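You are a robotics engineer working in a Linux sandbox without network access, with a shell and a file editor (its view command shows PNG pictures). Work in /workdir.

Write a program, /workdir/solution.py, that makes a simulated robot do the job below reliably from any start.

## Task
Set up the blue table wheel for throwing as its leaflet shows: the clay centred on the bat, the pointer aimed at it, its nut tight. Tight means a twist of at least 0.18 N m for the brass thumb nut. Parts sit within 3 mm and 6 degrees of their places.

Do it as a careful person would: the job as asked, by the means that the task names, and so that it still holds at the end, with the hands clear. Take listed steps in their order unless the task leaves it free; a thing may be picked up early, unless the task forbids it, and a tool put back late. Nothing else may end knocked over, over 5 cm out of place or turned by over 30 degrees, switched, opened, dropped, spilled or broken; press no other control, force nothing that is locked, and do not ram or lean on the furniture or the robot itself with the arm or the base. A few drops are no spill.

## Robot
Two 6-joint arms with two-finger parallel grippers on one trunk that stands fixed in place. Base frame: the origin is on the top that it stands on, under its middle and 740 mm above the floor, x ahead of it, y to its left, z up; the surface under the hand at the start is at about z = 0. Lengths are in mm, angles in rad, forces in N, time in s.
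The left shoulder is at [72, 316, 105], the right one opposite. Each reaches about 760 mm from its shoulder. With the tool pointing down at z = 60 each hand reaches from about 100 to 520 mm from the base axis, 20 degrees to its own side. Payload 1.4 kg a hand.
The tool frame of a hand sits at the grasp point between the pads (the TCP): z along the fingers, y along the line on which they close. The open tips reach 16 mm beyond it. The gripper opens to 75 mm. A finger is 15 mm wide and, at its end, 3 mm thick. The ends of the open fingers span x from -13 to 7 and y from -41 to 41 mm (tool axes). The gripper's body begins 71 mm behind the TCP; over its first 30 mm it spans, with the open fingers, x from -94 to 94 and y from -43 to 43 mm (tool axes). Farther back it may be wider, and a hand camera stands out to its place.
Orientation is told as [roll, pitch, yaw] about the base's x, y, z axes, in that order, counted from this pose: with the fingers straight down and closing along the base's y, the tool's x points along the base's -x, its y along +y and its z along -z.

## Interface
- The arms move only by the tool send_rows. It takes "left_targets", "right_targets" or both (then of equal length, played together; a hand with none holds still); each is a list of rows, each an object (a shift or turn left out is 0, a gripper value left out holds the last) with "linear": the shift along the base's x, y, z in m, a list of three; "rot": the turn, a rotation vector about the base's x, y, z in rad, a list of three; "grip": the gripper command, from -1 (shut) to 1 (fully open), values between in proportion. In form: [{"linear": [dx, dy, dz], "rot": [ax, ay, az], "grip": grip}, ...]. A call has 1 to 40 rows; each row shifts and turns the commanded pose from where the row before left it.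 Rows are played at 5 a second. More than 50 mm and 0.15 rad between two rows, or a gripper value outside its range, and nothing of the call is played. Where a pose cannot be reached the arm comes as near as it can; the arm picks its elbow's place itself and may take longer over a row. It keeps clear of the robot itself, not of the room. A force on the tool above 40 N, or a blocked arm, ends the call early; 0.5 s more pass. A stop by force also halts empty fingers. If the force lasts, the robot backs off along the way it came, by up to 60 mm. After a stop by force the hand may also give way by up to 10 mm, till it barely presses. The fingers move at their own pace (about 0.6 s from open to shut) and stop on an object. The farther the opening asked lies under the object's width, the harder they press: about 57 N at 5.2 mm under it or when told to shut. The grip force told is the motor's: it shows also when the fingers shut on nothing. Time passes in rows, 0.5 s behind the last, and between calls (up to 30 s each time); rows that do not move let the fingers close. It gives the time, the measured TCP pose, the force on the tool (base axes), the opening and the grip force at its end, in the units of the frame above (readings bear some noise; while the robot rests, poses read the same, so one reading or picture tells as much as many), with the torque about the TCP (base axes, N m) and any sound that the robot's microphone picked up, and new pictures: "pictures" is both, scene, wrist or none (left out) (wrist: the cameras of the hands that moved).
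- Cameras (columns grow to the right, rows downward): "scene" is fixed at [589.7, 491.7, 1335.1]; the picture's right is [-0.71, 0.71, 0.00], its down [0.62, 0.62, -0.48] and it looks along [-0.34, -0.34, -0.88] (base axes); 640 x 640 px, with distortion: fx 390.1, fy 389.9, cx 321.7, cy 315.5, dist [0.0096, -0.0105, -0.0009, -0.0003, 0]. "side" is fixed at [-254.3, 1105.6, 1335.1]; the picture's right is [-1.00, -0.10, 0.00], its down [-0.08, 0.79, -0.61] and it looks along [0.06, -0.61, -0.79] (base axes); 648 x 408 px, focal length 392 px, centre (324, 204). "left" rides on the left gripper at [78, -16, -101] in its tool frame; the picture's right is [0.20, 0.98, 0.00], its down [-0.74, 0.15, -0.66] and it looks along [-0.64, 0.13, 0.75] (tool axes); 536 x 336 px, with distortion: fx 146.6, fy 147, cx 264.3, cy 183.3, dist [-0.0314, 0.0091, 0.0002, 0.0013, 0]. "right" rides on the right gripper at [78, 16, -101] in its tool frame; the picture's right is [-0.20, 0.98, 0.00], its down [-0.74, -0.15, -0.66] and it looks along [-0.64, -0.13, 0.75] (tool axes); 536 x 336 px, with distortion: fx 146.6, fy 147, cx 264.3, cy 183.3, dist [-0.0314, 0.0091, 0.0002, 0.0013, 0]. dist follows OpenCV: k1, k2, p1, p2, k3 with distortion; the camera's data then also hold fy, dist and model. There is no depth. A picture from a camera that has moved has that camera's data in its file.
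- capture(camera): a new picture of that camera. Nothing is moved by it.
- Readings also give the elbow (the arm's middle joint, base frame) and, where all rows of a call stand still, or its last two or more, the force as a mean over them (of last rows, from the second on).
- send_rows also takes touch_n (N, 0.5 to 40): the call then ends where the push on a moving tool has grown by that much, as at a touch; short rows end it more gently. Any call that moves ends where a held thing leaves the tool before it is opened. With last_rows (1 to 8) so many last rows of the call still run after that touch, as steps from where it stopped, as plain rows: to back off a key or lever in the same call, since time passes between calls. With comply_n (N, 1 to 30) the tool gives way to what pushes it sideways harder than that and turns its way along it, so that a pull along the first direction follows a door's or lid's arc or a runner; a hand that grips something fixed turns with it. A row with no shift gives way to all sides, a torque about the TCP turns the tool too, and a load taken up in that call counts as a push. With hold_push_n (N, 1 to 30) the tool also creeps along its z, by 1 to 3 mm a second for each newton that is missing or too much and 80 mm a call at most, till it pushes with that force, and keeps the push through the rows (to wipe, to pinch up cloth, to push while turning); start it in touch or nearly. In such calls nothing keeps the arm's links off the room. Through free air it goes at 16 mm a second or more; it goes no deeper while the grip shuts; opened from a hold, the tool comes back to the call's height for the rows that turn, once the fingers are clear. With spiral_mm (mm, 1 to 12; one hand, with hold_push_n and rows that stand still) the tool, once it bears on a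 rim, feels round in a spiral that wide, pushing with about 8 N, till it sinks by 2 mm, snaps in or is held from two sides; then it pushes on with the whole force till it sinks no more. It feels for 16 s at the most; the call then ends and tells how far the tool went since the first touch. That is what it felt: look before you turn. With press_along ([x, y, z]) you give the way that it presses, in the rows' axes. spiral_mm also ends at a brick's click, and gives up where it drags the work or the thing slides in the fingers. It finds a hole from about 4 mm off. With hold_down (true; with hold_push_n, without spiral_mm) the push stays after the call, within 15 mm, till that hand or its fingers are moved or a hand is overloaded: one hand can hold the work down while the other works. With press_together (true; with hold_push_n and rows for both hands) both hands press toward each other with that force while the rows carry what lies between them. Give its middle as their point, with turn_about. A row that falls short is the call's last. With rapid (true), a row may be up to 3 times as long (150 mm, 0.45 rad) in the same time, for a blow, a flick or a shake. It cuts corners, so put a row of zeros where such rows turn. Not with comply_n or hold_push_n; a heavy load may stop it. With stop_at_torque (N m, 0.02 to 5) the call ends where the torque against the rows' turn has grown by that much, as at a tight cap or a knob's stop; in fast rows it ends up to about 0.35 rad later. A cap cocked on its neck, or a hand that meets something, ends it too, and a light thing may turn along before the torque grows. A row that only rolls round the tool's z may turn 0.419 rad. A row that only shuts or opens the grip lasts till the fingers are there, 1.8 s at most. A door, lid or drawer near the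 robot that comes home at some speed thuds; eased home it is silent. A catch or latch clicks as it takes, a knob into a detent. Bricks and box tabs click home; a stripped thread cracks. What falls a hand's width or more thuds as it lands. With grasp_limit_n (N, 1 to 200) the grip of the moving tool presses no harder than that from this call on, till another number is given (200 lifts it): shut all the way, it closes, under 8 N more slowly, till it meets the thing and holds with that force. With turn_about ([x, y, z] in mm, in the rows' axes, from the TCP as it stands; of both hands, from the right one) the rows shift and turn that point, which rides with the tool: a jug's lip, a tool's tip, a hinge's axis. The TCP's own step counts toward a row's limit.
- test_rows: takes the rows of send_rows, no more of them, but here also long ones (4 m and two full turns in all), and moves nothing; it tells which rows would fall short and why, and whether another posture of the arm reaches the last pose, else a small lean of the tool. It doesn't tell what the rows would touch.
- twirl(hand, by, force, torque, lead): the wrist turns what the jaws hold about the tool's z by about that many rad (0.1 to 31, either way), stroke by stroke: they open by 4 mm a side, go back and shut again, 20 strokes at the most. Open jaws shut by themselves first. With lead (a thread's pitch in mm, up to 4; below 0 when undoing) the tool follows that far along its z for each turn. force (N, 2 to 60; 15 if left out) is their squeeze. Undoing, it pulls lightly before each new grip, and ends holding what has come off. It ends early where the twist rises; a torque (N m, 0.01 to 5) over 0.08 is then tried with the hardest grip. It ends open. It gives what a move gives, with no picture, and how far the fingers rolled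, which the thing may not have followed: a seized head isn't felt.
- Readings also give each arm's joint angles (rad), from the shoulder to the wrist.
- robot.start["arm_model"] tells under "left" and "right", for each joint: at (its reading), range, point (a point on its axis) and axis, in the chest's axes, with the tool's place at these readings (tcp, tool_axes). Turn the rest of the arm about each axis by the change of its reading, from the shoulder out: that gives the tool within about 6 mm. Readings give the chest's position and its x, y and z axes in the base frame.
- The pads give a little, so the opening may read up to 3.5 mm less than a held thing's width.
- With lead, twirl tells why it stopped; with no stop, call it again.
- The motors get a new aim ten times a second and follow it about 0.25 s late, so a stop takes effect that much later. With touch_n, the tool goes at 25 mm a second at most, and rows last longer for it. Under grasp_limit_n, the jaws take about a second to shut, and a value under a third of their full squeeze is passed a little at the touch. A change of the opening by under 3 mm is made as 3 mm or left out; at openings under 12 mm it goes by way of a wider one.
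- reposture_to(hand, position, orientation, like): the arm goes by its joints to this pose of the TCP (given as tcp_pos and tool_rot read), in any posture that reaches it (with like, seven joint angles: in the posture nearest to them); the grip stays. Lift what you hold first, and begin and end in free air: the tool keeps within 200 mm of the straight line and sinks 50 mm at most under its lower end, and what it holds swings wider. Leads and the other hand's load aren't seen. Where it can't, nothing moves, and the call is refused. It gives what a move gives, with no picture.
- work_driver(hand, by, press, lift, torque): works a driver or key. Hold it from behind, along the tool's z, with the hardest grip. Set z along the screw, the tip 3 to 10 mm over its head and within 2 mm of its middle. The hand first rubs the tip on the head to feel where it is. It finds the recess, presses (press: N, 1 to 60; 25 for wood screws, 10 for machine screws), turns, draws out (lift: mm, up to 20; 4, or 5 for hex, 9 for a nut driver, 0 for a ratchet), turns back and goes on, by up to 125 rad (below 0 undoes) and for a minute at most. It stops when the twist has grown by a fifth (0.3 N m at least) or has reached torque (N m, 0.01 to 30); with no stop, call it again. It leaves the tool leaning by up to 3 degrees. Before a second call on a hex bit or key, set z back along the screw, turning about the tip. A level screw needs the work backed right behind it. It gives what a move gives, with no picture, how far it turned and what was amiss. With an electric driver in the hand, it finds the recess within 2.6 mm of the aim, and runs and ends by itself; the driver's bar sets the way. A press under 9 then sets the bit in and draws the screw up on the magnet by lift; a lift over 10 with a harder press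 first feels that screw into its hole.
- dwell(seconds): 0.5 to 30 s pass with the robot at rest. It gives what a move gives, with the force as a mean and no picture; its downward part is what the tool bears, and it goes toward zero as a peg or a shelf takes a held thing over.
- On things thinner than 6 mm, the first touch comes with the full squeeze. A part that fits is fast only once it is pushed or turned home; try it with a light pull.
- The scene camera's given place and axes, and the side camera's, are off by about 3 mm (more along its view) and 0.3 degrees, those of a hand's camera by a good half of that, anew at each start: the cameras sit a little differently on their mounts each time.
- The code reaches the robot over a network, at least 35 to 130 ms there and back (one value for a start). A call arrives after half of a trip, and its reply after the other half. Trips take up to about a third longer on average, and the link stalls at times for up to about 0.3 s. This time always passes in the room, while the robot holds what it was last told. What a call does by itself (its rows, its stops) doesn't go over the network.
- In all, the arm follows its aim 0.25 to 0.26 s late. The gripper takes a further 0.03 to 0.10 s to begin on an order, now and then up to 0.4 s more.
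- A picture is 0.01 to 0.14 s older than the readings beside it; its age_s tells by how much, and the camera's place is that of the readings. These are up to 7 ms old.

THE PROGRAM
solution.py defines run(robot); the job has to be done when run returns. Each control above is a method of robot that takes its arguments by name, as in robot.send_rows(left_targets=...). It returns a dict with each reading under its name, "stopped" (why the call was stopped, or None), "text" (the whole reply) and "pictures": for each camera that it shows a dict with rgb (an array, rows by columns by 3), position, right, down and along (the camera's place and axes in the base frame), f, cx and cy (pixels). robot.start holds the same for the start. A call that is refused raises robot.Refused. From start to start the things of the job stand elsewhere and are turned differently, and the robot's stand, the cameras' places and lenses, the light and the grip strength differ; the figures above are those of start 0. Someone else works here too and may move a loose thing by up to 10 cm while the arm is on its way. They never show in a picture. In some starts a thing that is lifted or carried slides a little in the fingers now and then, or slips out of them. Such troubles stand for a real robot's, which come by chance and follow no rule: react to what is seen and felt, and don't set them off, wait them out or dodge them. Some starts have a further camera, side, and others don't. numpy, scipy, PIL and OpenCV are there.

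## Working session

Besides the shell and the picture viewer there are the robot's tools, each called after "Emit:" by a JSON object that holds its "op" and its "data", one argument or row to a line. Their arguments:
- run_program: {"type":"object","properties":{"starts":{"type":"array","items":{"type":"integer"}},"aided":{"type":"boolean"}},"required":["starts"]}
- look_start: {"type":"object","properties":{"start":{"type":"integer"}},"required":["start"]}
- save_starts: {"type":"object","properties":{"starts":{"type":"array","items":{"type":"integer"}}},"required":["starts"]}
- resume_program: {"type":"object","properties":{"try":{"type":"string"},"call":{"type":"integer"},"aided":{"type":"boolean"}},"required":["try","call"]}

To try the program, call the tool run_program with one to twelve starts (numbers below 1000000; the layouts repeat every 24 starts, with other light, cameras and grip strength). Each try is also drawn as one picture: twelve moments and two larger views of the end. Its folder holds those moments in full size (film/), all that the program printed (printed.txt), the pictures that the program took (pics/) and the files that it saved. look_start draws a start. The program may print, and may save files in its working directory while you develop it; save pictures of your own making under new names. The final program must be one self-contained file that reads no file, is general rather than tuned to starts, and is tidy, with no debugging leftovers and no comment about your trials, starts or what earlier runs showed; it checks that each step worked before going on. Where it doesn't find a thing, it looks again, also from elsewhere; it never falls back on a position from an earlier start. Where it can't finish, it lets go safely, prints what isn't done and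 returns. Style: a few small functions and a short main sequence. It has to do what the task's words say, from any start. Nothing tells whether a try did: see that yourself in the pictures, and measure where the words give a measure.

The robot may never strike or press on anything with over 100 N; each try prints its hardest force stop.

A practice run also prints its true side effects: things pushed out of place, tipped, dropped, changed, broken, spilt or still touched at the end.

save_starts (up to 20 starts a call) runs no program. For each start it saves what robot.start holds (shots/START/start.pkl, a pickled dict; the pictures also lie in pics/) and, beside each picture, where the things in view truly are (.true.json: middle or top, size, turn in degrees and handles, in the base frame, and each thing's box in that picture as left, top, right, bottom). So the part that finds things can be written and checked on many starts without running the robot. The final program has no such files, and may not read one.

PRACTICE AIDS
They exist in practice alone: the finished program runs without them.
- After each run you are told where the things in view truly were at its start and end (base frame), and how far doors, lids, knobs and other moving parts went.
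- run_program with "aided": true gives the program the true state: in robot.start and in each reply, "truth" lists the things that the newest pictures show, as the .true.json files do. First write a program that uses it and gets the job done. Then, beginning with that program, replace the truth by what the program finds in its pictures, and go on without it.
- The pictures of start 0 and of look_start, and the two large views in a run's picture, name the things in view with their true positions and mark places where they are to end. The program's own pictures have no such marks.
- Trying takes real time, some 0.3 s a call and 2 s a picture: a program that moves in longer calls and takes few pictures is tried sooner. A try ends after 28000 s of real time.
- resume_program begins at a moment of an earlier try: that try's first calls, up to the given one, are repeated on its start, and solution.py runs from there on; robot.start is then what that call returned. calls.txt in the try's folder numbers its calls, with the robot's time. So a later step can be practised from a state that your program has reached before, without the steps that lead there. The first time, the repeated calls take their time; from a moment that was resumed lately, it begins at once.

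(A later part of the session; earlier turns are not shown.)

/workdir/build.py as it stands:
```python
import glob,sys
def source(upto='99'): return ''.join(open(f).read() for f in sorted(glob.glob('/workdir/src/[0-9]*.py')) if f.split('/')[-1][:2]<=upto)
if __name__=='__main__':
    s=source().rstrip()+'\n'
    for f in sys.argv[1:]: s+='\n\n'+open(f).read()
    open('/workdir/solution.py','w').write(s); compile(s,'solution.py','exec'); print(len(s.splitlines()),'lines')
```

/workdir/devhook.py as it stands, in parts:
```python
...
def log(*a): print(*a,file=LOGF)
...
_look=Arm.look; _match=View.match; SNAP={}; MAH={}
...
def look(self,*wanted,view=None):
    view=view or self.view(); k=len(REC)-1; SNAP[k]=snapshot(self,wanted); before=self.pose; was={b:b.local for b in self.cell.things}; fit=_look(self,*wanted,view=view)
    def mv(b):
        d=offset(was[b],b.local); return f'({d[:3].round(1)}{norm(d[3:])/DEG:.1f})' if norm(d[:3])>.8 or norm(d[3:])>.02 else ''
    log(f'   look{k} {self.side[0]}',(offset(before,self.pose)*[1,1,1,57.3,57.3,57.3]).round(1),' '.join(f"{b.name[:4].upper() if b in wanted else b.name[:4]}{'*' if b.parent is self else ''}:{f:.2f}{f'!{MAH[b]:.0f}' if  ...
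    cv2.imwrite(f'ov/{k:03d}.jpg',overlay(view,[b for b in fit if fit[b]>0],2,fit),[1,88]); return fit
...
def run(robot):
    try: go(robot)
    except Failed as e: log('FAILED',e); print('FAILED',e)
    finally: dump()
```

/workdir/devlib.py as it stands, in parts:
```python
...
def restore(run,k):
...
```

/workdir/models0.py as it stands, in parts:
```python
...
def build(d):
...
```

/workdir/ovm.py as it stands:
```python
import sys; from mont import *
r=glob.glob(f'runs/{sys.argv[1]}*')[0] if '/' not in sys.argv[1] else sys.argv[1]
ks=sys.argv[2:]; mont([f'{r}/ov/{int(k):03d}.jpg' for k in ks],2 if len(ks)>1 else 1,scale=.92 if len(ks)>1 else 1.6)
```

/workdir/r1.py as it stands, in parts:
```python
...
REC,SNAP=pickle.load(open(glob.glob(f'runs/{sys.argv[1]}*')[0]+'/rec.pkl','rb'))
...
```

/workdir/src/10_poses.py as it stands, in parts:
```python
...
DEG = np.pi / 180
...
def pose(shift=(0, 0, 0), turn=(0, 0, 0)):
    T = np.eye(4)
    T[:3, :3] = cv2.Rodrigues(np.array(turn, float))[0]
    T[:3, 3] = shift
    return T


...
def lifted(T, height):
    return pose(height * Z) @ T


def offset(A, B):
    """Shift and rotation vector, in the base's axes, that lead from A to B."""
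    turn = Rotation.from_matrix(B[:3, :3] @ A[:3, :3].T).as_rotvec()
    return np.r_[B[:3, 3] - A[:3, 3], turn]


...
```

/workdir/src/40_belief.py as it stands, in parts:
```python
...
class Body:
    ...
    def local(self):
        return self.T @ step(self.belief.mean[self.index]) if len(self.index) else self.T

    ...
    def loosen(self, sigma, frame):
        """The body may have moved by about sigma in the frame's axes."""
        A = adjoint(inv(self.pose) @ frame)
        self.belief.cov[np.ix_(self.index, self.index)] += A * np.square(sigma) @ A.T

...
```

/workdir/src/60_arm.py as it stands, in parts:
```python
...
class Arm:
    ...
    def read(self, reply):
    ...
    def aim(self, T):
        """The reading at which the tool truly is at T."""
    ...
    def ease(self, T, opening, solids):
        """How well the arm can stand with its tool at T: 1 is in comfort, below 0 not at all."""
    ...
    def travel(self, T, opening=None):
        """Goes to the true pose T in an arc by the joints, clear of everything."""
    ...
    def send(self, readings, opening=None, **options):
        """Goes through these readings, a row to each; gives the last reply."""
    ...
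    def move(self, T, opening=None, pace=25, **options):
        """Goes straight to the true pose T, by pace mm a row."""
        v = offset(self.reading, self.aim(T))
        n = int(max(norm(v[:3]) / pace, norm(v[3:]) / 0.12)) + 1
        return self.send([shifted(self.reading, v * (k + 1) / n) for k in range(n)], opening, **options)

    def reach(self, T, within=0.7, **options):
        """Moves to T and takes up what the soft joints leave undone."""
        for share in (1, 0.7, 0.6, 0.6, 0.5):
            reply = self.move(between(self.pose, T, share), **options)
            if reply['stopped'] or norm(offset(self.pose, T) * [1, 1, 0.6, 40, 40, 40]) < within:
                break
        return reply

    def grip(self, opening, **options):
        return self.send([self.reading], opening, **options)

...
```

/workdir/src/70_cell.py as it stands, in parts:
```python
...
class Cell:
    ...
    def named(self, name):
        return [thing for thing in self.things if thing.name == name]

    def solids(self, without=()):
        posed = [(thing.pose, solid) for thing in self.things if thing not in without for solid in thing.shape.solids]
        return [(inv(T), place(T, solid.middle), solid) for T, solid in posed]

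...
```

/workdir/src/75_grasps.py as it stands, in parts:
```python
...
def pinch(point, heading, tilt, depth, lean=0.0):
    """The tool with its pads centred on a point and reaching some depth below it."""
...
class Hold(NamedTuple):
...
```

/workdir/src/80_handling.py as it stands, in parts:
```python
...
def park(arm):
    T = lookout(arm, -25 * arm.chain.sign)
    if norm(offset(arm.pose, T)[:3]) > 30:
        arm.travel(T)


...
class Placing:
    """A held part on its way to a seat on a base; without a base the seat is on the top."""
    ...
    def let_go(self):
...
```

Emit:
{"op": "run_program", "data": {
  "starts": [2,3]
}}

```text
start 2: the program ran to its end; ended at 242 s after 110 calls; force stops 0; side effects: tw nut is still touched; picture: runs/020_start2/film.png
truly, at the start (base frame, mm): splash pan half middle [326.0, 354.0, 20.0], turned -1.0 degrees; splash pan half middle [376.0, 508.0, 20.0], turned 0.0 degrees; aluminium head middle [251.0, -102.0, 10.0], turned -82.0 degrees; small red bat middle [496.0, -98.0, 33.0], turned -89.0 degrees; stiff clay ball middle [274.0, -276.0, 22.0], turned -61.0 degrees; bat pin middle [363.0, -255.0, 29.0], turned -83.0 degrees; bat pin middle [408.0, -249.0, 29.0], turned -83.0 degrees; gauge post middle [458.0, -243.0, 72.0], turned -83.0 degrees; gauge pointer middle [493.0, 351.0, 8.0], turned -90.0 degrees; brass thumb nut middle [552.0, -217.0, 7.0], turned -70.0 degrees; pin rack middle [413.0, -249.0, 15.0], turned -83.0 degrees; blue bar die middle [416.0, -370.0, 5.0], turned -90.0 degrees; red strap die middle [338.0, -370.0, 5.0], turned -90.0 degrees; white piston middle [495.0, -370.0, 19.0], turned -90.0 degrees; banded barrel middle [360.0, -460.0, 37.0], turned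 -90.0 degrees; table wheel middle [380.0, 130.0, 56.0], turned -90.0 degrees
truly, at the end (base frame, mm): splash pan half middle [326.0, 354.0, 20.0], turned -1.0 degrees; splash pan half middle [376.0, 508.0, 20.0], turned 0.0 degrees; aluminium head middle [251.0, -102.0, 10.0], turned -82.0 degrees; small red bat middle [496.0, -98.0, 33.0], turned -89.0 degrees; stiff clay ball middle [274.0, -276.0, 22.0], turned -61.0 degrees; bat pin middle [363.0, -254.0, 29.0], turned -83.0 degrees; bat pin middle [408.0, -249.0, 29.0], turned -83.0 degrees; gauge post middle [481.0, 30.0, 134.0], turned -45.0 degrees; gauge pointer middle [449.0, 63.0, 179.0], turned -45.0 degrees; brass thumb nut middle [480.0, 32.0, 204.0], turned -26.0 degrees; table wheel middle [380.0, 130.0, 56.0], turned -90.0 degrees; bat rest middle [496.0, -98.0, 14.0], turned -89.0 degrees; leaflet middle [691.0, 110.0, 133.0], turned -90.0 degrees; pin rack middle [413.0, -248.0, 15.0], turned -83.0 degrees; strapped bundle middle [300.0, 810.0, 30.0], turned 3.0 degrees; white piston middle [495.0, -370.0, 19.0], turned -90.0 degrees

start 3: the program ran to its end; ended at 78 s after 43 calls; force stops 0; side effects: none; picture: runs/020_start3/film.png
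truly, at the start (base frame, mm): splash pan half middle [333.0, 362.0, 20.0], turned 0.0 degrees; splash pan half middle [380.0, 499.0, 20.0], turned 0.0 degrees; aluminium head middle [285.0, -93.0, 10.0], turned -84.0 degrees; small red bat middle [498.0, -102.0, 33.0], turned -90.0 degrees; stiff clay ball middle [193.0, -249.0, 22.0], turned -77.0 degrees; bat pin middle [351.0, -238.0, 29.0], turned -82.0 degrees; bat pin middle [396.0, -232.0, 29.0], turned -82.0 degrees; gauge post middle [445.0, -225.0, 72.0], turned -82.0 degrees; gauge pointer middle [545.0, 324.0, 8.0], turned -90.0 degrees; brass thumb nut middle [587.0, -234.0, 7.0], turned -84.0 degrees; pin rack middle [401.0, -231.0, 15.0], turned -82.0 degrees; blue bar die middle [416.0, -370.0, 5.0], turned -90.0 degrees; red strap die middle [338.0, -370.0, 5.0], turned -90.0 degrees; white piston middle [495.0, -370.0, 19.0], turned -90.0 degrees; table wheel middle [380.0, 130.0, 56.0], turned -90.0 degrees; banded barrel middle [360.0, -460.0, 37.0], turned -90.0 degrees
truly, at the end (base frame, mm): splash pan half middle [333.0, 362.0, 20.0], turned 0.0 degrees; splash pan half middle [380.0, 499.0, 20.0], turned 0.0 degrees; aluminium head middle [285.0, -93.0, 10.0], turned -84.0 degrees; small red bat middle [498.0, -102.0, 33.0], turned -90.0 degrees; stiff clay ball middle [193.0, -249.0, 22.0], turned -77.0 degrees; gauge post middle [482.0, 28.0, 134.0], turned -43.0 degrees; gauge pointer middle [545.0, 324.0, 8.0], turned -90.0 degrees; brass thumb nut middle [587.0, -234.0, 7.0], turned -84.0 degrees; bat rest middle [498.0, -102.0, 14.0], turned -90.0 degrees; table wheel middle [380.0, 130.0, 56.0], turned -90.0 degrees; leaflet middle [687.0, 130.0, 133.0], turned -90.0 degrees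; pin rack middle [401.0, -231.0, 15.0], turned -82.0 degrees; white piston middle [495.0, -370.0, 19.0], turned -90.0 degrees; blue bar die middle [416.0, -370.0, 5.0], turned -90.0 degrees; red strap die middle [338.0, -370.0, 5.0], turned -90.0 degrees; yellow coil die middle [260.0, -370.0, 5.0], turned -90.0 degrees
FAILED the right arm cannot reach its goal
```

```bash
cd /workdir && cat > lg2.sh <<'E'
#!/bin/bash
# lg2.sh RUN from-pattern [to-pattern] [width]: full log without the bystanders' fits
sed -E 's/ +/ /g; s/\[ /[/g; s/ \]/]/g' runs/$1*/log.txt | awk -v a="$2" -v b="${3:-ZZZZ}" '$0~a{f=1} $0~b{f=0} f' | grep -v -E "cand|route" | sed -E 's/ (whee|pan|bat|rack|nut|poin|ball|head|pin):[0-9.!]+(\([^)]*\))?//g; s/the force on the tool changed by as much as was asked.*/TOUCH/; s/stopped in row/@/' | cut -c1-${4:-190}
E
chmod +x lg2.sh; ./lg2.sh 020_start2 "PLAN post" | grep -vE "^[0-9]+ t.* n[1-3] at" ; tail -5 runs/020_start3/log.txt | cut -c1-200; python ovm.py 020_start2 $(ls runs/020_start2/ov | tail -14 | sed 's/.jpg//' | awk 'NR==1||NR==3||NR==10||NR==14')
```

```text
PLAN post right 0.88 False [-5. 0. 56.3 0. 135. 0.]
14 t37.7 r n9 at [408.4 -259.3 106.6] want [81.7 4.7 -152.6] lag [-0.5 1. 0.8] F [1. 0.3 0.4] M [-0.01, 0.02, -0.01] w 50.2 0.1 
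 look15 r [3. -0.2 0.7 -0.2 0.1 -0.1] POST:0.86([0. -0.2 0.1]2.7)
 look17 r [-0.1 -1.3 0.2 0. -0. -0.3] POST:0.84
 look19 r [-0.1 -0.1 -0.4 -0. 0.1 0.1] POST:0.83
20 t44.4 r n6 {'touch_n': 10} at [442.8 -256.4 61.3] want [19.5 1.9 -25.2] lag [-1.1 0.1 0.6] F [-1.3 -0.3 0.2] M [-0.03, -0.03, -0.01] w 50.2 0.0 
21 t45.2 r n1 {'touch_n': 10} at [445.1 -256.5 61.1] want [0.7 -0.1 -0.5] lag [1.5 -0.1 0.4] F [0.6 0.1 0.] M [-0.04, 0.06, -0.03] w 50.2 0.0 
22 t46.0 r n1 {'touch_n': 10} at [443.8 -257. 59.5] want [-0.7 0. -0.4] lag [-0.6 -0.5 -1.2] F [2.3 0.8 0.1] M [-0.03, 0.03, -0.03] w 50.2 0.1 
23 t46.9 r n1 {'touch_n': 10} at [444. -257.2 61.] want [0.1 0.3 0.6] lag [0.1 -0.5 0.9] F [0.8 -0.1 -1.1] M [0.0, -0.01, -0.04] w 50.2 0.1 
24 t47.7 r n1 {'touch_n': 10} at [443.8 -256.1 60.9] want [-0.1 0.4 -0.3] lag [-0.1 0.7 0.2] F [1.3 -0.6 0.1] M [0.0, 0.01, 0.0] w 50.2 0.1 
 look25 r [-0.2 0.4 -1.3 -0. 0.1 0.1] POST:0.82
26 t50.0 r n1 {'grasp_limit_n': 200} at [443.8 -255.3 60.] want [0. 0. 0.] lag [0.2 0.4 0.4] F [-0.3 0. 0.3] M [-0.06, 0.01, 0.0] w 11.0 53.5 
27 t51.8 r n6 at [443.6 -254.8 92.4] want [0.4 -0.1 34.5] lag [-0.3 0.5 -1.8] F [0.3 -0.3 -1.8] M [0.03, 0.0, 0.0] w 11.0 52.8 
 look29 r [-0.3 -0.5 0.7 -0.1 0. -0.1] POST*:0.81([-1.6 -0.1 -1.7]0.8)
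30 t56.8 r n13 at [475.7 14.2 168.1] want [20.6 271.5 60.4] lag [1. -1.5 2.2] F [-2.6 -1.9 -1.5] M [0.01, 0.0, -0.03] w 11.0 52.7 
 look31 r [1.5 0. 0.5 -0.1 -0.3 -0.3] POST*:0.85 WHEE:0.81
 look34 r [-0.1 -0.1 -0.6 -0.1 0. 0.1] POST*:0.89 WHEE:0.80
 look36 r [-0.8 1.3 -0.2 0. 0. 0.1] POST*:0.92 WHEE:0.80
37 t64.1 r n19 {'touch_n': 5} at [474.4 14.1 150.9] want [0.5 -0.3 -37.1] lag [-1.1 0.2 35.9] F [-2.4 -1.6 -1.2] M [0.02, -0.01, 0.0] w 11.0 52.7 @ 4 (right hand): TOUCH
 look38 r [0.2 0. 1.1 0.1 -0.1 -0.] POST*:0.90 WHEE:0.82
 left [-1.41 0.95 33.]
39 t74.5 r n3 {'hold_push_n': 8, 'spiral_mm': 3, 'press_along': [0, 0, -1]} at [475.9 12.2 121.4] want [0. 0. 0.] lag [1.5 -1.9 -29.6] F [-2. -1. -0.8] M [0.05, -0.03, 0.01] w 11.0 53.0 @ 3 
 look40 r [-0.1 0.2 0.5 0. -0. -0.] POST*:0.92 WHEE:0.81
 left after spiral [1.58 1.14 2.15]
42 t93.6 r n3 {'hold_push_n': 8, 'spiral_mm': 3, 'press_along': [0, 0, -1]} at [469.4 15.7 118.5] want [0. 0. 0.] lag [-6.4 2.4 -2.6] F [4.1 -4.4 10.1] M [0.25, 0.48, 0.36] w 11.4 53.2 ['the
 look43 r [3.7 -2.7 2.5 0.2 -0.5 -0.7] POST*:0.98 WHEE:0.80!5
 left after spiral [3.92 2.17 2.43]
45 t112.5 r n3 {'hold_push_n': 8, 'spiral_mm': 3, 'press_along': [0, 0, -1]} at [474.6 14.4 120.1] want [0. 0. 0.] lag [0.2 1.3 0.3] F [-0.9 -8.3 11.] M [0.2, -0.19, -0.29] w 11.0 52.6 ['the
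 look46 r [0.8 -0.1 1.7 0.1 -0.3 -0.1] POST*:0.95 WHEE:0.81
 left after spiral [-1.97 -2.39 2.06]
48 t131.2 r n3 {'hold_push_n': 8, 'spiral_mm': 3, 'press_along': [0, 0, -1]} at [473.7 13.4 119.9] want [0. 0. 0.] lag [-0.6 0.9 -0.2] F [1.3 -5.6 8.1] M [-0.06, 0.03, -0.1] w 11.0 52.3 ['th
 look49 r [0.8 0.1 1. 0.1 -0.2 -0.1] POST*:0.95 WHEE:0.84
 left after spiral [1.38 0.83 1.56]
 SEAT [1.38 0.83 1.56 0.96 -2.69 -0.13]
51 t135.0 r n6 at [425.2 -11.9 142.9] want [-22.2 -28.6 44.5] lag [-12.7 -6.1 -16.1] F [1. 1. -0.5] M [0.05, -0.05, -0.03] w 50.2 0.0 
 look52 r [-2.6 2.6 -1.8 -0.1 0.4 0.7] POST:0.92!5([1.3 -0.8 0.1]4.2) WHEE:0.79
 FREE [1.27 -0.85 0.1 -0.43 0.34 -4.15]
PLAN pointer left 0.63 False [5.8 -0. 19.3 -169.1 0. 61.6]
53 t142.2 r n22 at [319.3 -422.1 266.7] want [-85.5 -420.1 117.7] lag [1.4 -1.3 2.] F [0.3 -0.4 0.] M [0.02, 0.01, 0.05] w 50.2 0.0 
54 t150.3 l n37 at [494. 301.7 52.7] want [172.4 -111.1 -217.] lag [-0.8 0.7 0.4] F [0.2 0.2 0.5] M [0.0, 0.03, -0.01] w 38.0 0.1 
 look55 l [-1.3 -2.7 -2.5 -0.4 1.3 -0.] POIN:0.68([-0. 0.8 -0.1]0.1) post:0.90
 look58 l [-0.3 -1.2 0.1 0. 0. -0.2] POIN:0.64!6 post:0.92
 look60 l [0.4 -0.2 -0. 0. 0. -0.] POIN:0.70 post:0.93
61 t157.4 l n4 {'touch_n': 10} at [495.4 302.3 21.] want [0.4 0.4 -19.6] lag [0.4 0.3 0.8] F [0.5 -0.1 0.9] M [0.0, 0.03, -0.03] w 38.0 0.1 
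62 t158.4 l n1 {'touch_n': 10} at [495.1 302.4 20.3] want [-0.3 -0.2 -0.6] lag [0. 0.3 -0.1] F [-0.1 0. 0.8] M [0.01, 0.01, -0.04] w 38.0 0.1 
 look63 l [-0.1 0.1 0.2 -0.1 0.1 0.1] POIN:0.57 post:0.95
64 t160.5 l n1 {'grasp_limit_n': 200} at [494.6 301.4 20.9] want [0. 0. 0.] lag [-0.4 -1.1 0.4] F [0.2 0.9 5.1] M [0.09, 0.01, -0.04] w 21.7 52.9 
 look67 l [0.1 0.3 0.2 -0. -0.1 -0.] POIN*:0.64([-0.9 -0.2 -0.6]1.3)
68 t167.9 l n19 at [476.6 19.5 240.2] want [-9.3 -279.5 198.7] lag [0.2 -1.1 1.4] F [-1.7 0.9 -2.6] M [0.0, -0.04, -0.02] w 21.3 52.8 
 look69 l [1.4 -0.1 1.9 -0.1 -0.5 -0.1] POIN*:0.78 POST:0.83([0.3 0.7 0.2]1.4)
 look72 l [-0.5 -0.1 -0.5 0.1 0. -0.] POIN*:0.78 POST:0.83
 look76 l [-0.2 -0.7 -0.1 -0. 0. -0.1] POIN*:0.80 POST:0.81
77 t179.7 l n17 {'touch_n': 5} at [477.2 18.2 198.7] want [-0.4 0.2 -33.3] lag [1.4 -1.6 5.7] F [-1.2 1.4 -0.9] M [-0.02, -0.03, -0.02] w 21.3 53.0 @ 17 (left hand): TOUCH
 look78 l [-0.4 -0.3 -0.6 0. -0. -0.1] POIN*:0.73 POST:0.83
 left [1.78 -1. 0.87]
 SEAT [1.78 -1. 0.87 -0.29 -0.46 0.08]
80 t183.3 l n4 at [476.3 18.2 231.6] want [0.1 0.4 32.] lag [-0.2 -0.4 2.2] F [-2.7 1.3 -2.9] M [-0.04, 0.04, 0.0] w 38.4 0.0 
 look81 l [0.4 0.7 1.3 -0. -0.2 0.1] POIN:0.78([0.9 1.6 -1.]4.3) POST:0.84
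 FREE [-0.41 1.78 -1.03 -0.45 -2.96 3.]
PLAN nut right 0.83 False [-6.3 0. 20.3 0. 135. 0.]
82 t189.6 l n21 at [319.6 421.6 263.2] want [-165. 394.8 30.1] lag [1.6 1.2 -0.5] F [1.1 0.3 1.6] M [0.02, -0.03, 0.0] w 38.4 0.0 
83 t193.9 r n18 at [537.8 -231.7 52.1] want [207.9 200.7 -213.3] lag [-0.4 -0.8 -0.4] F [0.7 0.8 0.3] M [0.0, 0.02, 0.03] w 46.0 0.1 
 look84 r [-0.5 -0.2 -2.2 0. 0.2 0.2] NUT:0.84
 look86 r [0.2 -1.1 -0.2 0. -0. -0.1] NUT:0.84
 look88 r [-0. -0.4 -0. -0. -0. -0.] NUT:0.80
89 t200.0 r n4 {'touch_n': 10} at [538.6 -231. 21.7] want [0.4 0.5 -19.8] lag [0.1 0. 1.2] F [-0.3 0.3 1.6] M [-0.01, 0.04, -0.04] w 46.0 0.0 
90 t200.8 r n1 {'touch_n': 10} at [538.7 -231.1 21.] want [-0.1 -0. -1.1] lag [0.2 0. 0.3] F [1.1 0.6 0.2] M [-0.02, 0.03, -0.02] w 46.0 0.1 
 look91 r [-0.2 -0.1 -0.6 0. 0. -0.] NUT:0.67
92 t203.3 r n1 {'grasp_limit_n': 200} at [538.7 -231.3 20.4] want [0. 0. 0.] lag [0.3 -0.1 0.2] F [0.2 0.3 2.4] M [-0.02, 0.07, 0.0] w 23.9 53.1 
 look95 r [-0.3 0.2 -0.8 0. 0.1 0.1] NUT*:0.76
96 t210.7 r n19 at [474.9 13. 243.8] want [-73.6 240.7 203.3] lag [0.5 -0. 3.1] F [-1.7 -2. -2.3] M [0.02, -0.04, 0.0] w 23.9 52.8 
NOTE [np.float64(-1.61), np.float64(-1.35), np.float64(-1.03), np.float64(-0.67), np.float64(-0.32), np.float64(-0.04), 1.0, 1.0, 1.0, 1.0, np.float64(0.59), np.float64(-0.18), np.float64(-0
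 look97 r [2.3 -2.1 0.6 0. -0. 0.2] NUT*:0.70 POST:0.83!6([0.7 -0.5 0.1]0.9)
 look100 r [-1. -0.3 -0.5 0. 0.4 -0.1] NUT*:0.63 POST:0.74
 look106 r [-1.7 1.9 0.1 -0.1 0.1 0.2] NUT*:0.64 POST:0.77
107 t222.5 r n9 {'touch_n': 5} at [473.5 16.3 219.] want [1. -1.1 -16.9] lag [-0.2 1.8 10.4] F [-1.1 -0.7 -2.1] M [0.06, -0.03, 0.0] w 23.9 53.2 @ 7 (right hand): TOUCH
 look108 r [-0. -0.4 -0. -0.1 0. -0.1] NUT*:0.69 POST:0.72
 left [0.15 1.98 5.99]
109 t240.8 r n3 {'hold_push_n': 8, 'spiral_mm': 3, 'press_along': [0, 0, -1]} at [471.9 18.4 213.2] want [0. 0. 0.] lag [-2.7 1.5 -4.1] F [0.1 -3.1 9.] M [0.06, 0.25, -0.02] w 23.9 52.6 ['th
 look110 r [0.9 -2.1 3.9 0.3 -0.3 -0.5] NUT*:0.36 POST:0.81!5
 left after spiral [1.86 3.6 5.59]
42 t76.9 r n6  at [451.3  12.3 164.7] want [-23.9 -26.8  44.6] lag [ 1.4  1.2 -0.1] F [1.6 1.9 0.9] M [-0.03, -0.04, 0.0] w 50.1 0.1  
   look43 r [-0.3  0.6 -0.4 -0.1  0.   0. ] POST:0.90([ 0.2 -0.4 -0.3]1.2) WHEE:0.77 pan:0.89 pan:0.87 bat:0.77
   FREE [ 0.18 -0.4  -0.29 -0.07  0.41 -1.09]
PLAN pointer left 0.83 False [   5.8   -0.    19.3 -169.1    0.    61.6]
FAILED the right arm cannot reach its goal
```

View /workdir/v/l.png

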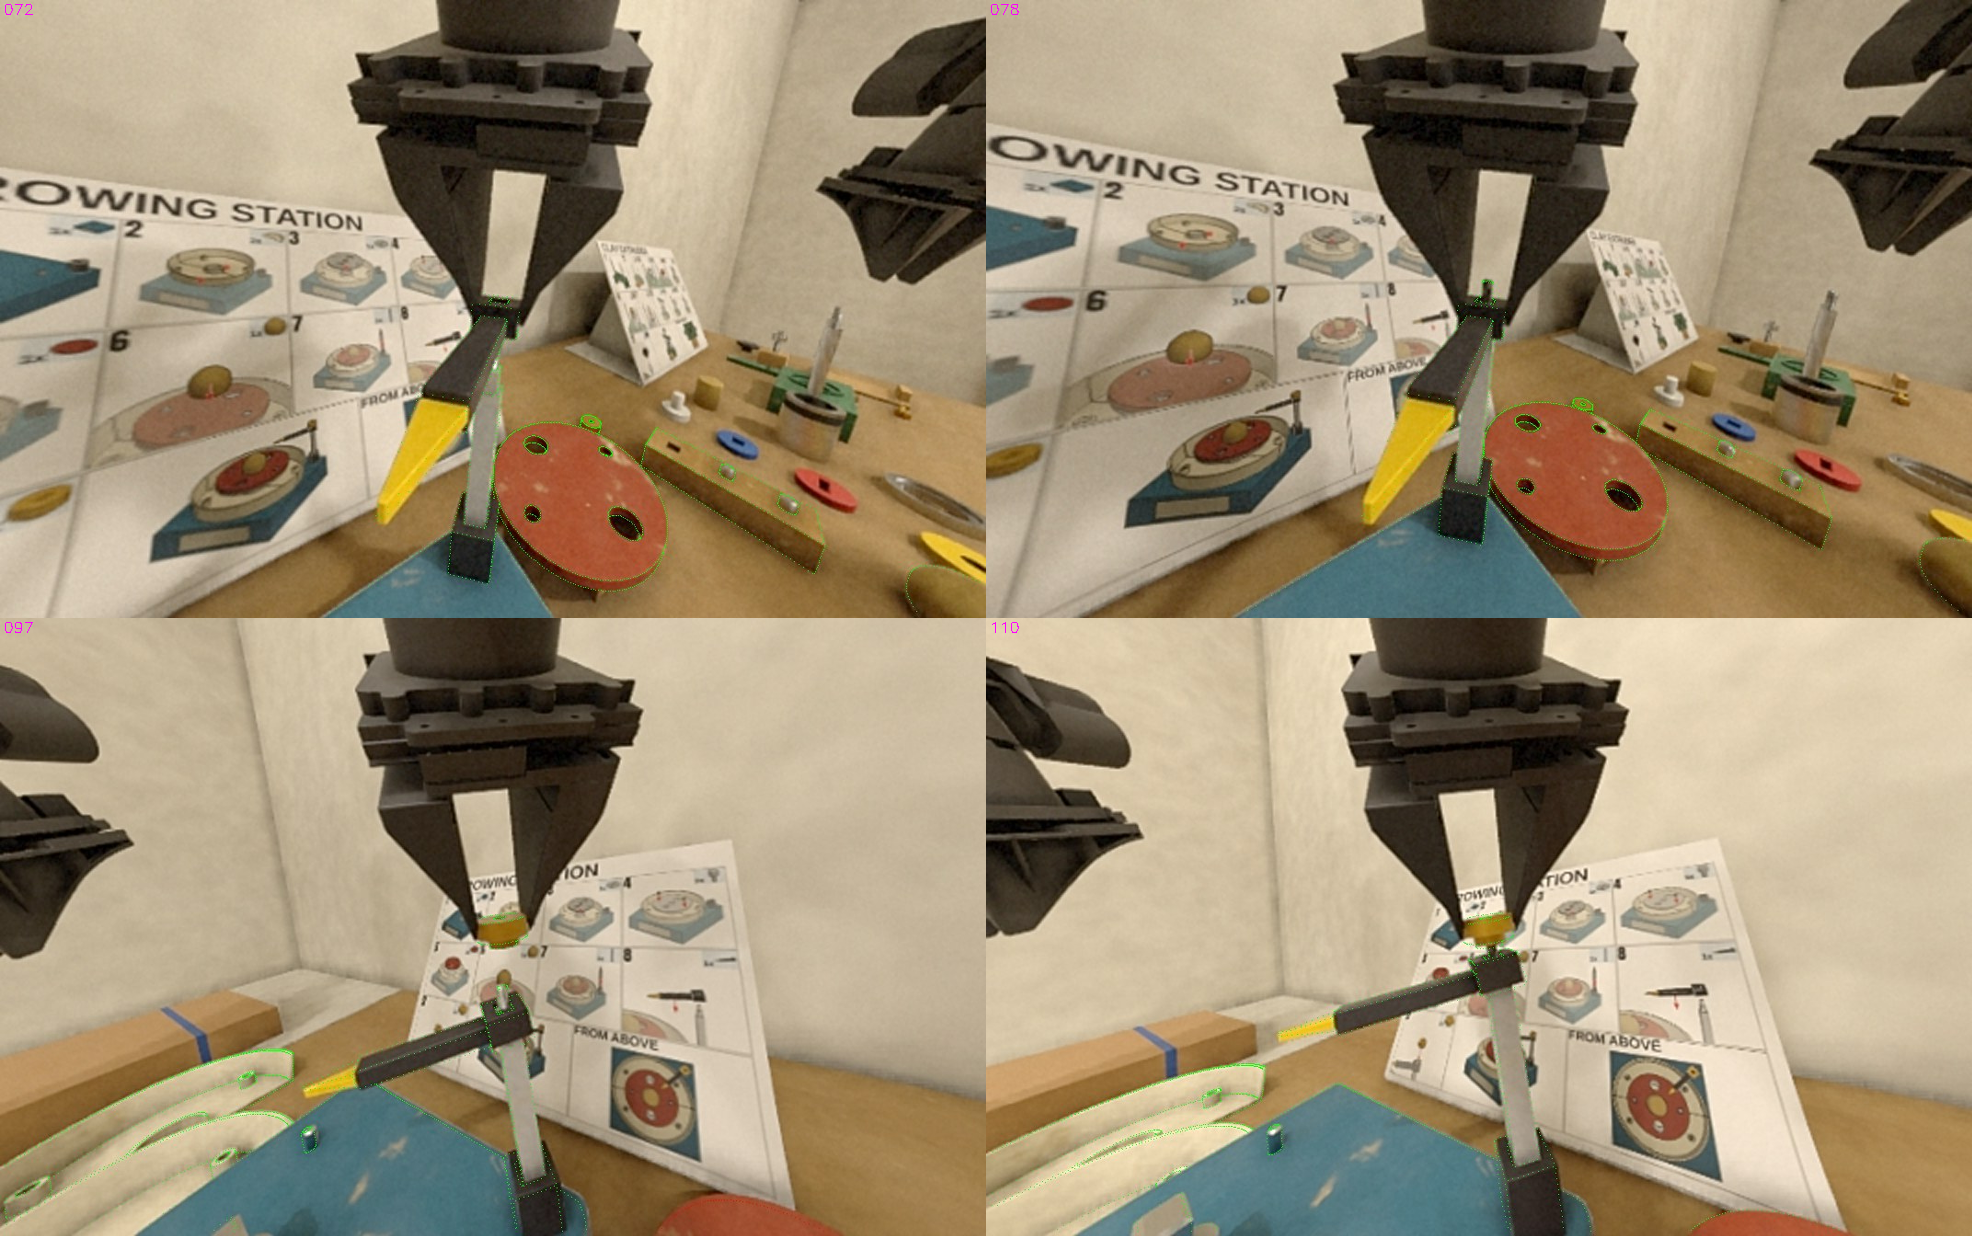

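```bash
cd /workdir && cat > t6.py <<'E'
import build,sys; exec(build.source('80')); exec(open('devlib.py').read())
def log(*a): pass
c,arm,view,wanted=restore('020_start2',108); nut=c.named('nut')[0]; wheel=c.named('wheel')[0]
c.belief.mean[:]=0
for n in ('head','bat','rack','rest'): c.things.remove(c.named(n)[0])
for b in c.named('pan')+c.named('pin'): c.things.remove(b)
ball=c.named('ball')[0]; ball.parent=wheel; ball.T=pose(123.3*Z)
H=np.arange(150,-151,-10)
for wy in (130,230,430):
    wheel.T=pose((380,wy,0)); solids=c.solids([nut]); print(wy)
    for arm in c.arms:
        for tilt in range(25,71,5):
            e=[min(arm.ease(pinch((482,wy-102,z+8.5),h*DEG,tilt*DEG,4.5),40,solids) for z in (191.4,198)) for h in H]
            s=''.join('#' if x>.7 else '+' if x>.2 else '.' if x>0 else ' ' for x in e)
            if s.strip(): print(arm.side[0],tilt,s,s.count('#')+s.count('+'),H[np.array(e)>.2][[0,-1]] if max(e)>.2 else '')
E
python t6.py; head -3 runs/020_start2/calls.txt | cut -c1-150; sed -n '107,110p' runs/020_start2/calls.txt | cut -c1-150
```

```text
130
l 35                 .++++           4 [-20 -50]
l 40                #######+         8 [  0 -70]
l 45               #########+        10 [ 10 -80]
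l 50              +##########        11 [ 20 -80]
l 55              ###########+       12 [ 20 -90]
l 60             +############       13 [ 30 -90]
l 65             ########  ###       11 [ 30 -90]
l 70             #######   ###+      11 [  30 -100]
r 40           +++.                  3 [50 30]
r 45         +######                 7 [70 10]
r 50        +########                9 [80  0]
r 55       .##########               10 [ 80 -10]
r 60       ###########               11 [ 90 -10]
r 65       ############              12 [ 90 -20]
r 70      +############              13 [100 -20]
230
l 25                  ..             0 
l 30               +######.          7 [ 10 -50]
l 35              #########+         10 [ 20 -70]
l 40             +##########         11 [ 30 -70]
l 45             ###########+        12 [ 30 -80]
l 50            +############        13 [ 40 -80]
l 55            #############        13 [ 40 -80]
l 60            #############        13 [ 40 -80]
l 65            #########  ##.       11 [ 40 -80]
l 70            ########   ##+       11 [ 40 -90]
r 55         +####+                  6 [70 20]
r 60        +######+                 8 [80 10]
r 65       +########.                9 [90 10]
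r 70       ##########                10 [90  0]
430
l 25            .+####+.             6 [ 30 -20]
l 30           +########+            10 [ 50 -40]
l 35          .##########+           11 [ 50 -50]
l 40          +###########           12 [ 60 -50]
l 45          ############.          12 [ 60 -50]
l 50          ############+          13 [ 60 -60]
l 55         +#############          14 [ 70 -60]
l 60         +#############          14 [ 70 -60]
l 65         ############            12 [ 70 -40]
l 70         ###########             11 [ 70 -30]
1 1.2 s send_rows
2 2.5 s send_rows
3 5.1 s send_rows
107 222.5 s send_rows
108 223.3 s send_rows
109 240.8 s send_rows
110 241.6 s send_rows
```

```bash
cd /workdir && cat >> devhook.py <<'E'
def resumed(robot,run,k):
    cell,arm,view,wanted=restore(run,k); cell.robot=robot; cell.missing=[]; del REC[1:]
    for a in cell.arms: a.read(robot.start)
    _look(arm,*wanted,view=view); return cell,arm
E
cat > src/85_nut.py <<'E'
# -------------------------------------------------------------------- the nut

NUT_OPENING = 40


def on_nut(nut, heading, tilt):
    return pinch(nut.pose[:3, 3] + 8.5 * Z, heading, tilt, 4.5)


def stroke_room(cell, nut):
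    """The arm and tilt with which the nut can be turned farthest in one grip, and the headings to go through."""
    solids, runs = cell.solids([nut]), []
    for arm, tilt in itertools.product(cell.arms, np.arange(35, 56, 5) * DEG):
        def easy(heading):
            return min(arm.ease(lifted(on_nut(nut, heading, tilt), h), NUT_OPENING, solids) for h in (2, -6)) > 0.6
        runs += [(arm, tilt, list(run)[:21]) for good, run in itertools.groupby(np.arange(120, -121, -5) * DEG, easy) if good]
    return max(runs, key=lambda run: len(run[2]) - 12 * run[1])


def swing(arm, centre, angle, sink=0.0, **options):
    """Turns the hand about the upright through a point."""
    start, shares = arm.pose, np.linspace(0, 1, int(abs(angle) / 0.1) + 2)[1:]
    poses = [pose(centre - sink * min(4 * s, 1) * Z, angle * s * Z) @ pose(-centre) @ start for s in shares]
    return arm.send([arm.aim(T) for T in poses], **options)


E
cat > x6.py <<'E'
def go(robot):
    cell,arm=resumed(robot,'020_start2',108); one=lambda n: cell.named(n)[0]; nut,post=one('nut'),one('post')
    P=Placing(Hold(0,arm,None,46,None),nut,post,pose(131*Z)); P.let_go(); park(arm)
    arm,tilt,H=stroke_room(cell,nut); print(arm.side,tilt/DEG,H[0]/DEG,H[-1]/DEG)
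    arm.travel(lifted(on_nut(nut,H[0],tilt),25),NUT_OPENING); arm.look(nut,post); arm.reach(lifted(on_nut(nut,H[0],tilt),15)); tight=0
    for k in range(30):
        nut.loosen([.1,.1,.4,.003,.003,0],nut.pose); post.loosen([.1,.1,.1,.005,.005,.01],post.pose)
        fit=arm.look(nut,post); arm.reach(on_nut(nut,H[0],tilt),1.0); r0=arm.grip(0,grasp_limit_n=200); start=arm.pose
        r=swing(arm,nut.pose[:3,3],H[-1]-H[0],1.5,stop_at_torque=.25); done=offset(start,arm.pose)[5]
        print(k,'z',nut.local[2,3].round(1),'fit %.2f %.2f'%(fit[nut],fit[post]),'turn',round(done/DEG),'M',r0['left_wrist_torque'][2],r['left_wrist_torque'],'F',arm.force,'w',arm.opening,(r['stopped'] or '')[:90],[x for x in r['text'].split('\n') if 'sound' in x or 'heard' in x])
        arm.grip(NUT_OPENING); arm.look(nut,post); swing(arm,nut.pose[:3,3],-done); tight+=bool(r['stopped'])
        if tight>=2: break
    arm.move(lifted(arm.pose,25)); park(arm)
E
python build.py devhook.py x6.py
```

```text
1350 lines
```

Emit:
{"op": "resume_program", "data": {
  "try": "020_start2",
  "call": 108
}}

```text
start 2: the program ran to its end; ended at 582 s after 198 calls; force stops 0; side effects: none; picture: runs/021_start2/film.png
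truly, at the start (base frame, mm): splash pan half middle [326.0, 354.0, 20.0], turned -1.0 degrees; splash pan half middle [376.0, 508.0, 20.0], turned 0.0 degrees; aluminium head middle [251.0, -102.0, 10.0], turned -82.0 degrees; small red bat middle [496.0, -98.0, 33.0], turned -89.0 degrees; stiff clay ball middle [274.0, -276.0, 22.0], turned -61.0 degrees; bat pin middle [363.0, -255.0, 29.0], turned -83.0 degrees; bat pin middle [408.0, -249.0, 29.0], turned -83.0 degrees; gauge post middle [458.0, -243.0, 72.0], turned -83.0 degrees; gauge pointer middle [493.0, 351.0, 8.0], turned -90.0 degrees; brass thumb nut middle [552.0, -217.0, 7.0], turned -70.0 degrees; pin rack middle [413.0, -249.0, 15.0], turned -83.0 degrees; blue bar die middle [416.0, -370.0, 5.0], turned -90.0 degrees; red strap die middle [338.0, -370.0, 5.0], turned -90.0 degrees; white piston middle [495.0, -370.0, 19.0], turned -90.0 degrees; banded barrel middle [360.0, -460.0, 37.0], turned -90.0 degrees; table wheel middle [380.0, 130.0, 56.0], turned -90.0 degrees
truly, at the end (base frame, mm): splash pan half middle [326.0, 354.0, 20.0], turned -1.0 degrees; splash pan half middle [376.0, 508.0, 20.0], turned 0.0 degrees; aluminium head middle [251.0, -102.0, 10.0], turned -82.0 degrees; small red bat middle [496.0, -98.0, 33.0], turned -89.0 degrees; stiff clay ball middle [274.0, -276.0, 22.0], turned -61.0 degrees; bat pin middle [408.0, -249.0, 29.0], turned -83.0 degrees; gauge post middle [482.0, 29.0, 134.0], turned -46.0 degrees; gauge pointer middle [451.0, 60.0, 183.0], turned -46.0 degrees; brass thumb nut middle [482.0, 29.0, 198.0], turned -42.0 degrees; banded barrel middle [360.0, -460.0, 37.0], turned -90.0 degrees; red strap die middle [338.0, -370.0, 5.0], turned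 -90.0 degrees; die ring middle [265.0, -460.0, 7.0], turned -90.0 degrees; yellow coil die middle [260.0, -370.0, 5.0], turned -90.0 degrees; blue bar die middle [416.0, -370.0, 5.0], turned -90.0 degrees; clay slug middle [475.0, -455.0, 24.0], turned -90.0 degrees; white piston middle [495.0, -370.0, 19.0], turned -90.0 degrees
left 50.0 14.999999999999998 -85.0
0 z 131.6 fit 0.75 0.87 turn -100 M 0.0 [0.13, 0.0, 0.03] F [ 3.5 -0.3  4.4] w 25.8  []
1 z 131.1 fit 0.68 0.84 turn -99 M -0.04 [-0.06, -0.03, 0.04] F [ 1.5 -0.7  0.5] w 25.5  []
2 z 130.9 fit 0.69 0.75 turn -100 M -0.01 [-0.05, -0.04, 0.04] F [-3.4  0.6 -1. ] w 23.9  []
3 z 130.4 fit 0.68 0.82 turn -99 M -0.03 [0.0, 0.05, 0.05] F [-2.6  0.4 -0.8] w 23.9  []
4 z 130.3 fit 0.68 0.78 turn -99 M -0.02 [0.05, -0.03, 0.02] F [-3.   1.4 -0.1] w 25.1  []
5 z 129.9 fit 0.68 0.81 turn -99 M 0.02 [0.0, -0.06, 0.06] F [-3.5  1.   0. ] w 25.8  []
6 z 129.7 fit 0.77 0.80 turn -99 M -0.03 [-0.03, -0.06, 0.07] F [-4.   0.1  0. ] w 25.8  []
7 z 129.2 fit 0.70 0.81 turn -99 M -0.02 [0.06, 0.07, 0.04] F [-3.1  1.2 -1. ] w 23.9  []
8 z 129.0 fit 0.64 0.76 turn -100 M -0.04 [-0.02, 0.04, 0.06] F [-4.   0.8 -0.4] w 23.9  []
9 z 128.9 fit 0.72 0.81 turn -100 M 0.04 [0.1, -0.08, 0.08] F [-3.   1.1 -1.6] w 24.3  []
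10 z 128.6 fit 0.75 0.83 turn -100 M 0.02 [0.04, -0.07, 0.04] F [-3.8  0.4 -0.4] w 23.9  []
11 z 128.3 fit 0.67 0.81 turn -100 M -0.02 [-0.07, 0.01, 0.06] F [-2.9  0.8  0.8] w 23.9  []
12 z 128.0 fit 0.71 0.79 turn -99 M 0.0 [0.03, -0.05, 0.06] F [-3.  -0.4 -0.1] w 25.1  []
13 z 128.0 fit 0.75 0.82 turn -99 M -0.02 [0.0, -0.05, 0.06] F [-3.1  1.   0. ] w 25.8  []
14 z 127.5 fit 0.73 0.81 turn -99 M -0.01 [-0.08, 0.0, 0.03] F [-3.3  0.7 -0.4] w 25.8  []
15 z 127.2 fit 0.76 0.75 turn -100 M -0.02 [-0.01, 0.02, 0.12] F [-3.5  1.   1. ] w 23.9  []
16 z 127.1 fit 0.72 0.83 turn -99 M -0.02 [-0.01, 0.07, 0.03] F [0.1 0.1 0.7] w 23.9  []
17 z 126.7 fit 0.72 0.79 turn -99 M 0.01 [0.08, -0.03, 0.06] F [-3.8  1.5  0. ] w 23.9  []
18 z 126.4 fit 0.76 0.83 turn -99 M -0.03 [0.04, 0.04, 0.07] F [-3.4  1.8 -0.1] w 23.9  []
19 z 125.7 fit 0.74 0.78 turn -100 M 0.02 [-0.01, 0.0, 0.03] F [-3.4  0.9 -0.6] w 23.9  []
20 z 125.7 fit 0.76 0.75 turn -99 M 0.0 [0.01, 0.03, 0.1] F [-2.9  0.8  0.3] w 25.5  []
21 z 125.2 fit 0.75 0.74 turn -99 M -0.05 [-0.02, 0.01, 0.04] F [-4.8  0.9 -0.1] w 25.8  []
22 z 124.8 fit 0.76 0.80 turn -48 M -0.01 [0.03, -0.03, -0.04] F [-1.5  1.5  0.2] w 25.5 stopped in row 10 (left hand): the torque grew by the amount asked; the commanded pose is  []
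23 z 124.8 fit 0.79 0.86 turn -5 M 0.0 [-0.07, -0.05, -0.02] F [-2.4  2.3  0.5] w 25.5 stopped in row 3 (left hand): the torque grew by the amount asked; the commanded pose is n []
```

```bash
cd /workdir && grep -nE "stopped in" runs/021_start2/log.txt | cut -c1-60; grep -E "look" runs/021_start2/log.txt | tail -4 | cut -c1-50; tail -22 runs/021_start2/calls.txt | head -12; wc -l runs/021_start2/calls.txt
```

```text
190:186 t564.5 l n18 {'stop_at_torque': 0.25} at [470.3  23.
197:193 t573.1 l n18 {'stop_at_torque': 0.25} at [472.7  17.
   look183 l [-0.1 -0.4 -0.8  0.1  0.1 -0.1] NUT:0
   look188 l [ 0.4 -1.   1.7 -0.3 -0.3 -0.1] NUT:0
   look190 l [-0.   0.5 -0.3  0.1  0.   0.1] NUT:0
   look195 l [-0.2  0.   0.2 -0.1  0.1 -0.1] NUT:0
285 546.7 s send_rows
286 547.8 s send_rows
287 552.0 s send_rows
288 553.0 s send_rows
289 553.9 s send_rows
290 558.5 s send_rows
291 559.3 s send_rows
292 560.4 s send_rows
293 561.5 s send_rows
294 564.5 s send_rows
295 565.5 s send_rows
296 566.4 s send_rows
306 runs/021_start2/calls.txt
```

```bash
cd /workdir && cat > x7.py <<'E'
def go(robot):
    cell,arm=resumed(robot,'021_start2',183); one=lambda n: cell.named(n)[0]; nut,post=one('nut'),one('post')
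    def tr():
        r=arm.grip(None,pictures='wrist'); return {t['name'][:7]:t for t in r['truth']} if isinstance(r['truth'],list) else r['truth']
    print(tr()['brass t'])
    arm.reach(on_nut(nut,15*DEG,50*DEG),1.0); arm.grip(0,grasp_limit_n=200); start=arm.pose; c=nut.pose[:3,3]; cum=0
    for a in [25]+[3]*24:
        swing(arm,c,-a*DEG); cum+=a; r=arm.send([arm.reading]*3); t=tr()
        print(cum,round(-offset(start,arm.pose)[5]/DEG,1),r['left_wrist_torque'],arm.force,arm.opening,[t[k]['yaw'] for k in t if k in('brass t','gauge p')],[x for x in (REC[-3][2]['text']+r['text']).split('\n') if x and not x.startswith(('left','right','time','chest','truth'))])
        if abs(r['left_wrist_torque'][2])>1.3: break
    arm.grip(40); arm.move(lifted(arm.pose,25))
E
python build.py devhook.py x7.py
```

```text
1348 lines
```

Emit:
{"op": "resume_program", "data": {
  "try": "021_start2",
  "call": 291,
  "aided": true
}}

```text
start 2: the program ran to its end; ended at 639 s after 81 calls; force stops 0; side effects: none; picture: runs/022_start2/film.png
truly, at the start (base frame, mm): splash pan half middle [326.0, 354.0, 20.0], turned -1.0 degrees; splash pan half middle [376.0, 508.0, 20.0], turned 0.0 degrees; aluminium head middle [251.0, -102.0, 10.0], turned -82.0 degrees; small red bat middle [496.0, -98.0, 33.0], turned -89.0 degrees; stiff clay ball middle [274.0, -276.0, 22.0], turned -61.0 degrees; bat pin middle [363.0, -255.0, 29.0], turned -83.0 degrees; bat pin middle [408.0, -249.0, 29.0], turned -83.0 degrees; gauge post middle [458.0, -243.0, 72.0], turned -83.0 degrees; gauge pointer middle [493.0, 351.0, 8.0], turned -90.0 degrees; brass thumb nut middle [552.0, -217.0, 7.0], turned -70.0 degrees; pin rack middle [413.0, -249.0, 15.0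], turned -83.0 degrees; blue bar die middle [416.0, -370.0, 5.0], turned -90.0 degrees; red strap die middle [338.0, -370.0, 5.0], turned -90.0 degrees; white piston middle [495.0, -370.0, 19.0], turned -90.0 degrees; banded barrel middle [360.0, -460.0, 37.0], turned -90.0 degrees; table wheel middle [380.0, 130.0, 56.0], turned -90.0 degrees
truly, at the end (base frame, mm): splash pan half middle [326.0, 354.0, 20.0], turned -1.0 degrees; splash pan half middle [376.0, 508.0, 20.0], turned 0.0 degrees; aluminium head middle [251.0, -102.0, 10.0], turned -82.0 degrees; small red bat middle [496.0, -98.0, 33.0], turned -89.0 degrees; stiff clay ball middle [274.0, -276.0, 22.0], turned -61.0 degrees; bat pin middle [363.0, -254.0, 29.0], turned -83.0 degrees; bat pin middle [408.0, -249.0, 29.0], turned -83.0 degrees; gauge post middle [482.0, 28.0, 134.0], turned -50.0 degrees; gauge pointer middle [454.0, 62.0, 183.0], turned -50.0 degrees; brass thumb nut middle [482.0, 28.0, 198.0], turned -56.0 degrees; banded barrel middle [360.0, -460.0, 37.0], turned -90.0 degrees; table wheel middle [380.0, 130.0, 56.0], turned -90.0 degrees; bat rest middle [496.0, -98.0, 14.0], turned -89.0 degrees; red strap die middle [338.0, -370.0, 5.0], turned -90.0 degrees; leaflet middle [691.0, 110.0, 133.0], turned -90.0 degrees; die ring middle [265.0, -460.0, 7.0], turned -90.0 degrees
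{'name': 'brass thumb nut', 'centre': [481.0, 29.0, 198.0], 'size': [27.0, 27.0, 14.0], 'yaw': 10.0, 'tilt': 0, 'foot_top_z': [191.0, 205.0]}
25 24.5 [0.03, -0.02, 0.02] [ 0.9 -2.   0.4] 25.8 [-50.0, -14.0] []
28 27.6 [0.04, 0.02, 0.04] [ 0.7 -2.   1.1] 25.8 [-50.0, -17.0] []
31 30.7 [0.07, 0.01, 0.1] [ 1.1 -2.3  1.6] 25.8 [-50.0, -20.0] []
34 33.5 [0.06, -0.01, 0.07] [ 1.9 -1.3  1.8] 25.8 [-50.0, -23.0] []
37 36.4 [0.07, 0.01, 0.06] [ 1.  -1.4  1.5] 25.8 [-50.0, -26.0] []
40 39.3 [0.03, -0.01, 0.11] [-0.5  0.2  1.1] 25.8 [-50.0, -29.0] []
43 42.5 [0.13, -0.06, 0.11] [ 0.6 -2.3  1.1] 25.8 [-50.0, -32.0] []
46 45.3 [0.0, -0.09, 0.07] [-2.7  0.2  0.2] 25.8 [-50.0, -35.0] []
49 48.2 [0.07, -0.06, 0.13] [-2.5 -1.   0.4] 25.8 [-50.0, -38.0] []
52 51.2 [0.12, -0.09, 0.15] [-3.3 -0.6  0.1] 25.8 [-50.0, -41.0] []
55 54.2 [0.12, -0.04, 0.17] [ 1.  -2.2  0.1] 25.8 [-50.0, -44.0] []
58 57.1 [0.16, -0.18, 0.22] [-0.6 -0.5 -0.3] 25.8 [-50.0, -46.0] []
61 59.9 [0.1, -0.07, 0.22] [-2.4  0.4  0.6] 25.8 [-50.0, -49.0] []
64 62.6 [0.13, 0.0, 0.22] [-1.6 -1.   0.7] 25.8 [-51.0, -51.0] []
67 65.6 [0.04, 0.03, 0.24] [-3.2 -0.3  0. ] 25.8 [-51.0, -53.0] []
70 68.5 [0.03, 0.04, 0.26] [ 0.  -0.2  0.1] 25.8 [-51.0, -54.0] []
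73 71.5 [0.06, 0.03, 0.24] [-1.3 -1.   0.9] 25.8 [-51.0, -54.0] []
76 74.8 [-0.03, -0.01, 0.16] [-2.4 -0.2 -0.9] 25.8 [-51.0, -54.0] []
79 78.1 [0.08, -0.1, 0.09] [-3.3  0.3  1.5] 25.5 [-51.0, -54.0] []
82 81.2 [0.05, -0.06, 0.09] [-1.4 -0.7 -0.4] 25.5 [-50.0, -54.0] []
85 84.3 [0.0, 0.03, 0.0] [-2.1  0.  -0.3] 24.3 [-44.0, -48.0] []
88 87.1 [-0.02, 0.01, 0.02] [-2.3  0.2 -0.1] 23.9 [-47.0, -51.0] []
91 90.3 [0.07, -0.06, 0.09] [ 0.2 -1.8  1.4] 23.9 [-49.0, -53.0] []
94 92.8 [0.05, -0.06, 0.19] [-4.6 -0.8  0. ] 23.9 [-50.0, -54.0] []
97 95.5 [0.12, 0.01, 0.19] [-3.5 -0.6 -0.8] 23.9 [-50.0, -56.0] []
```

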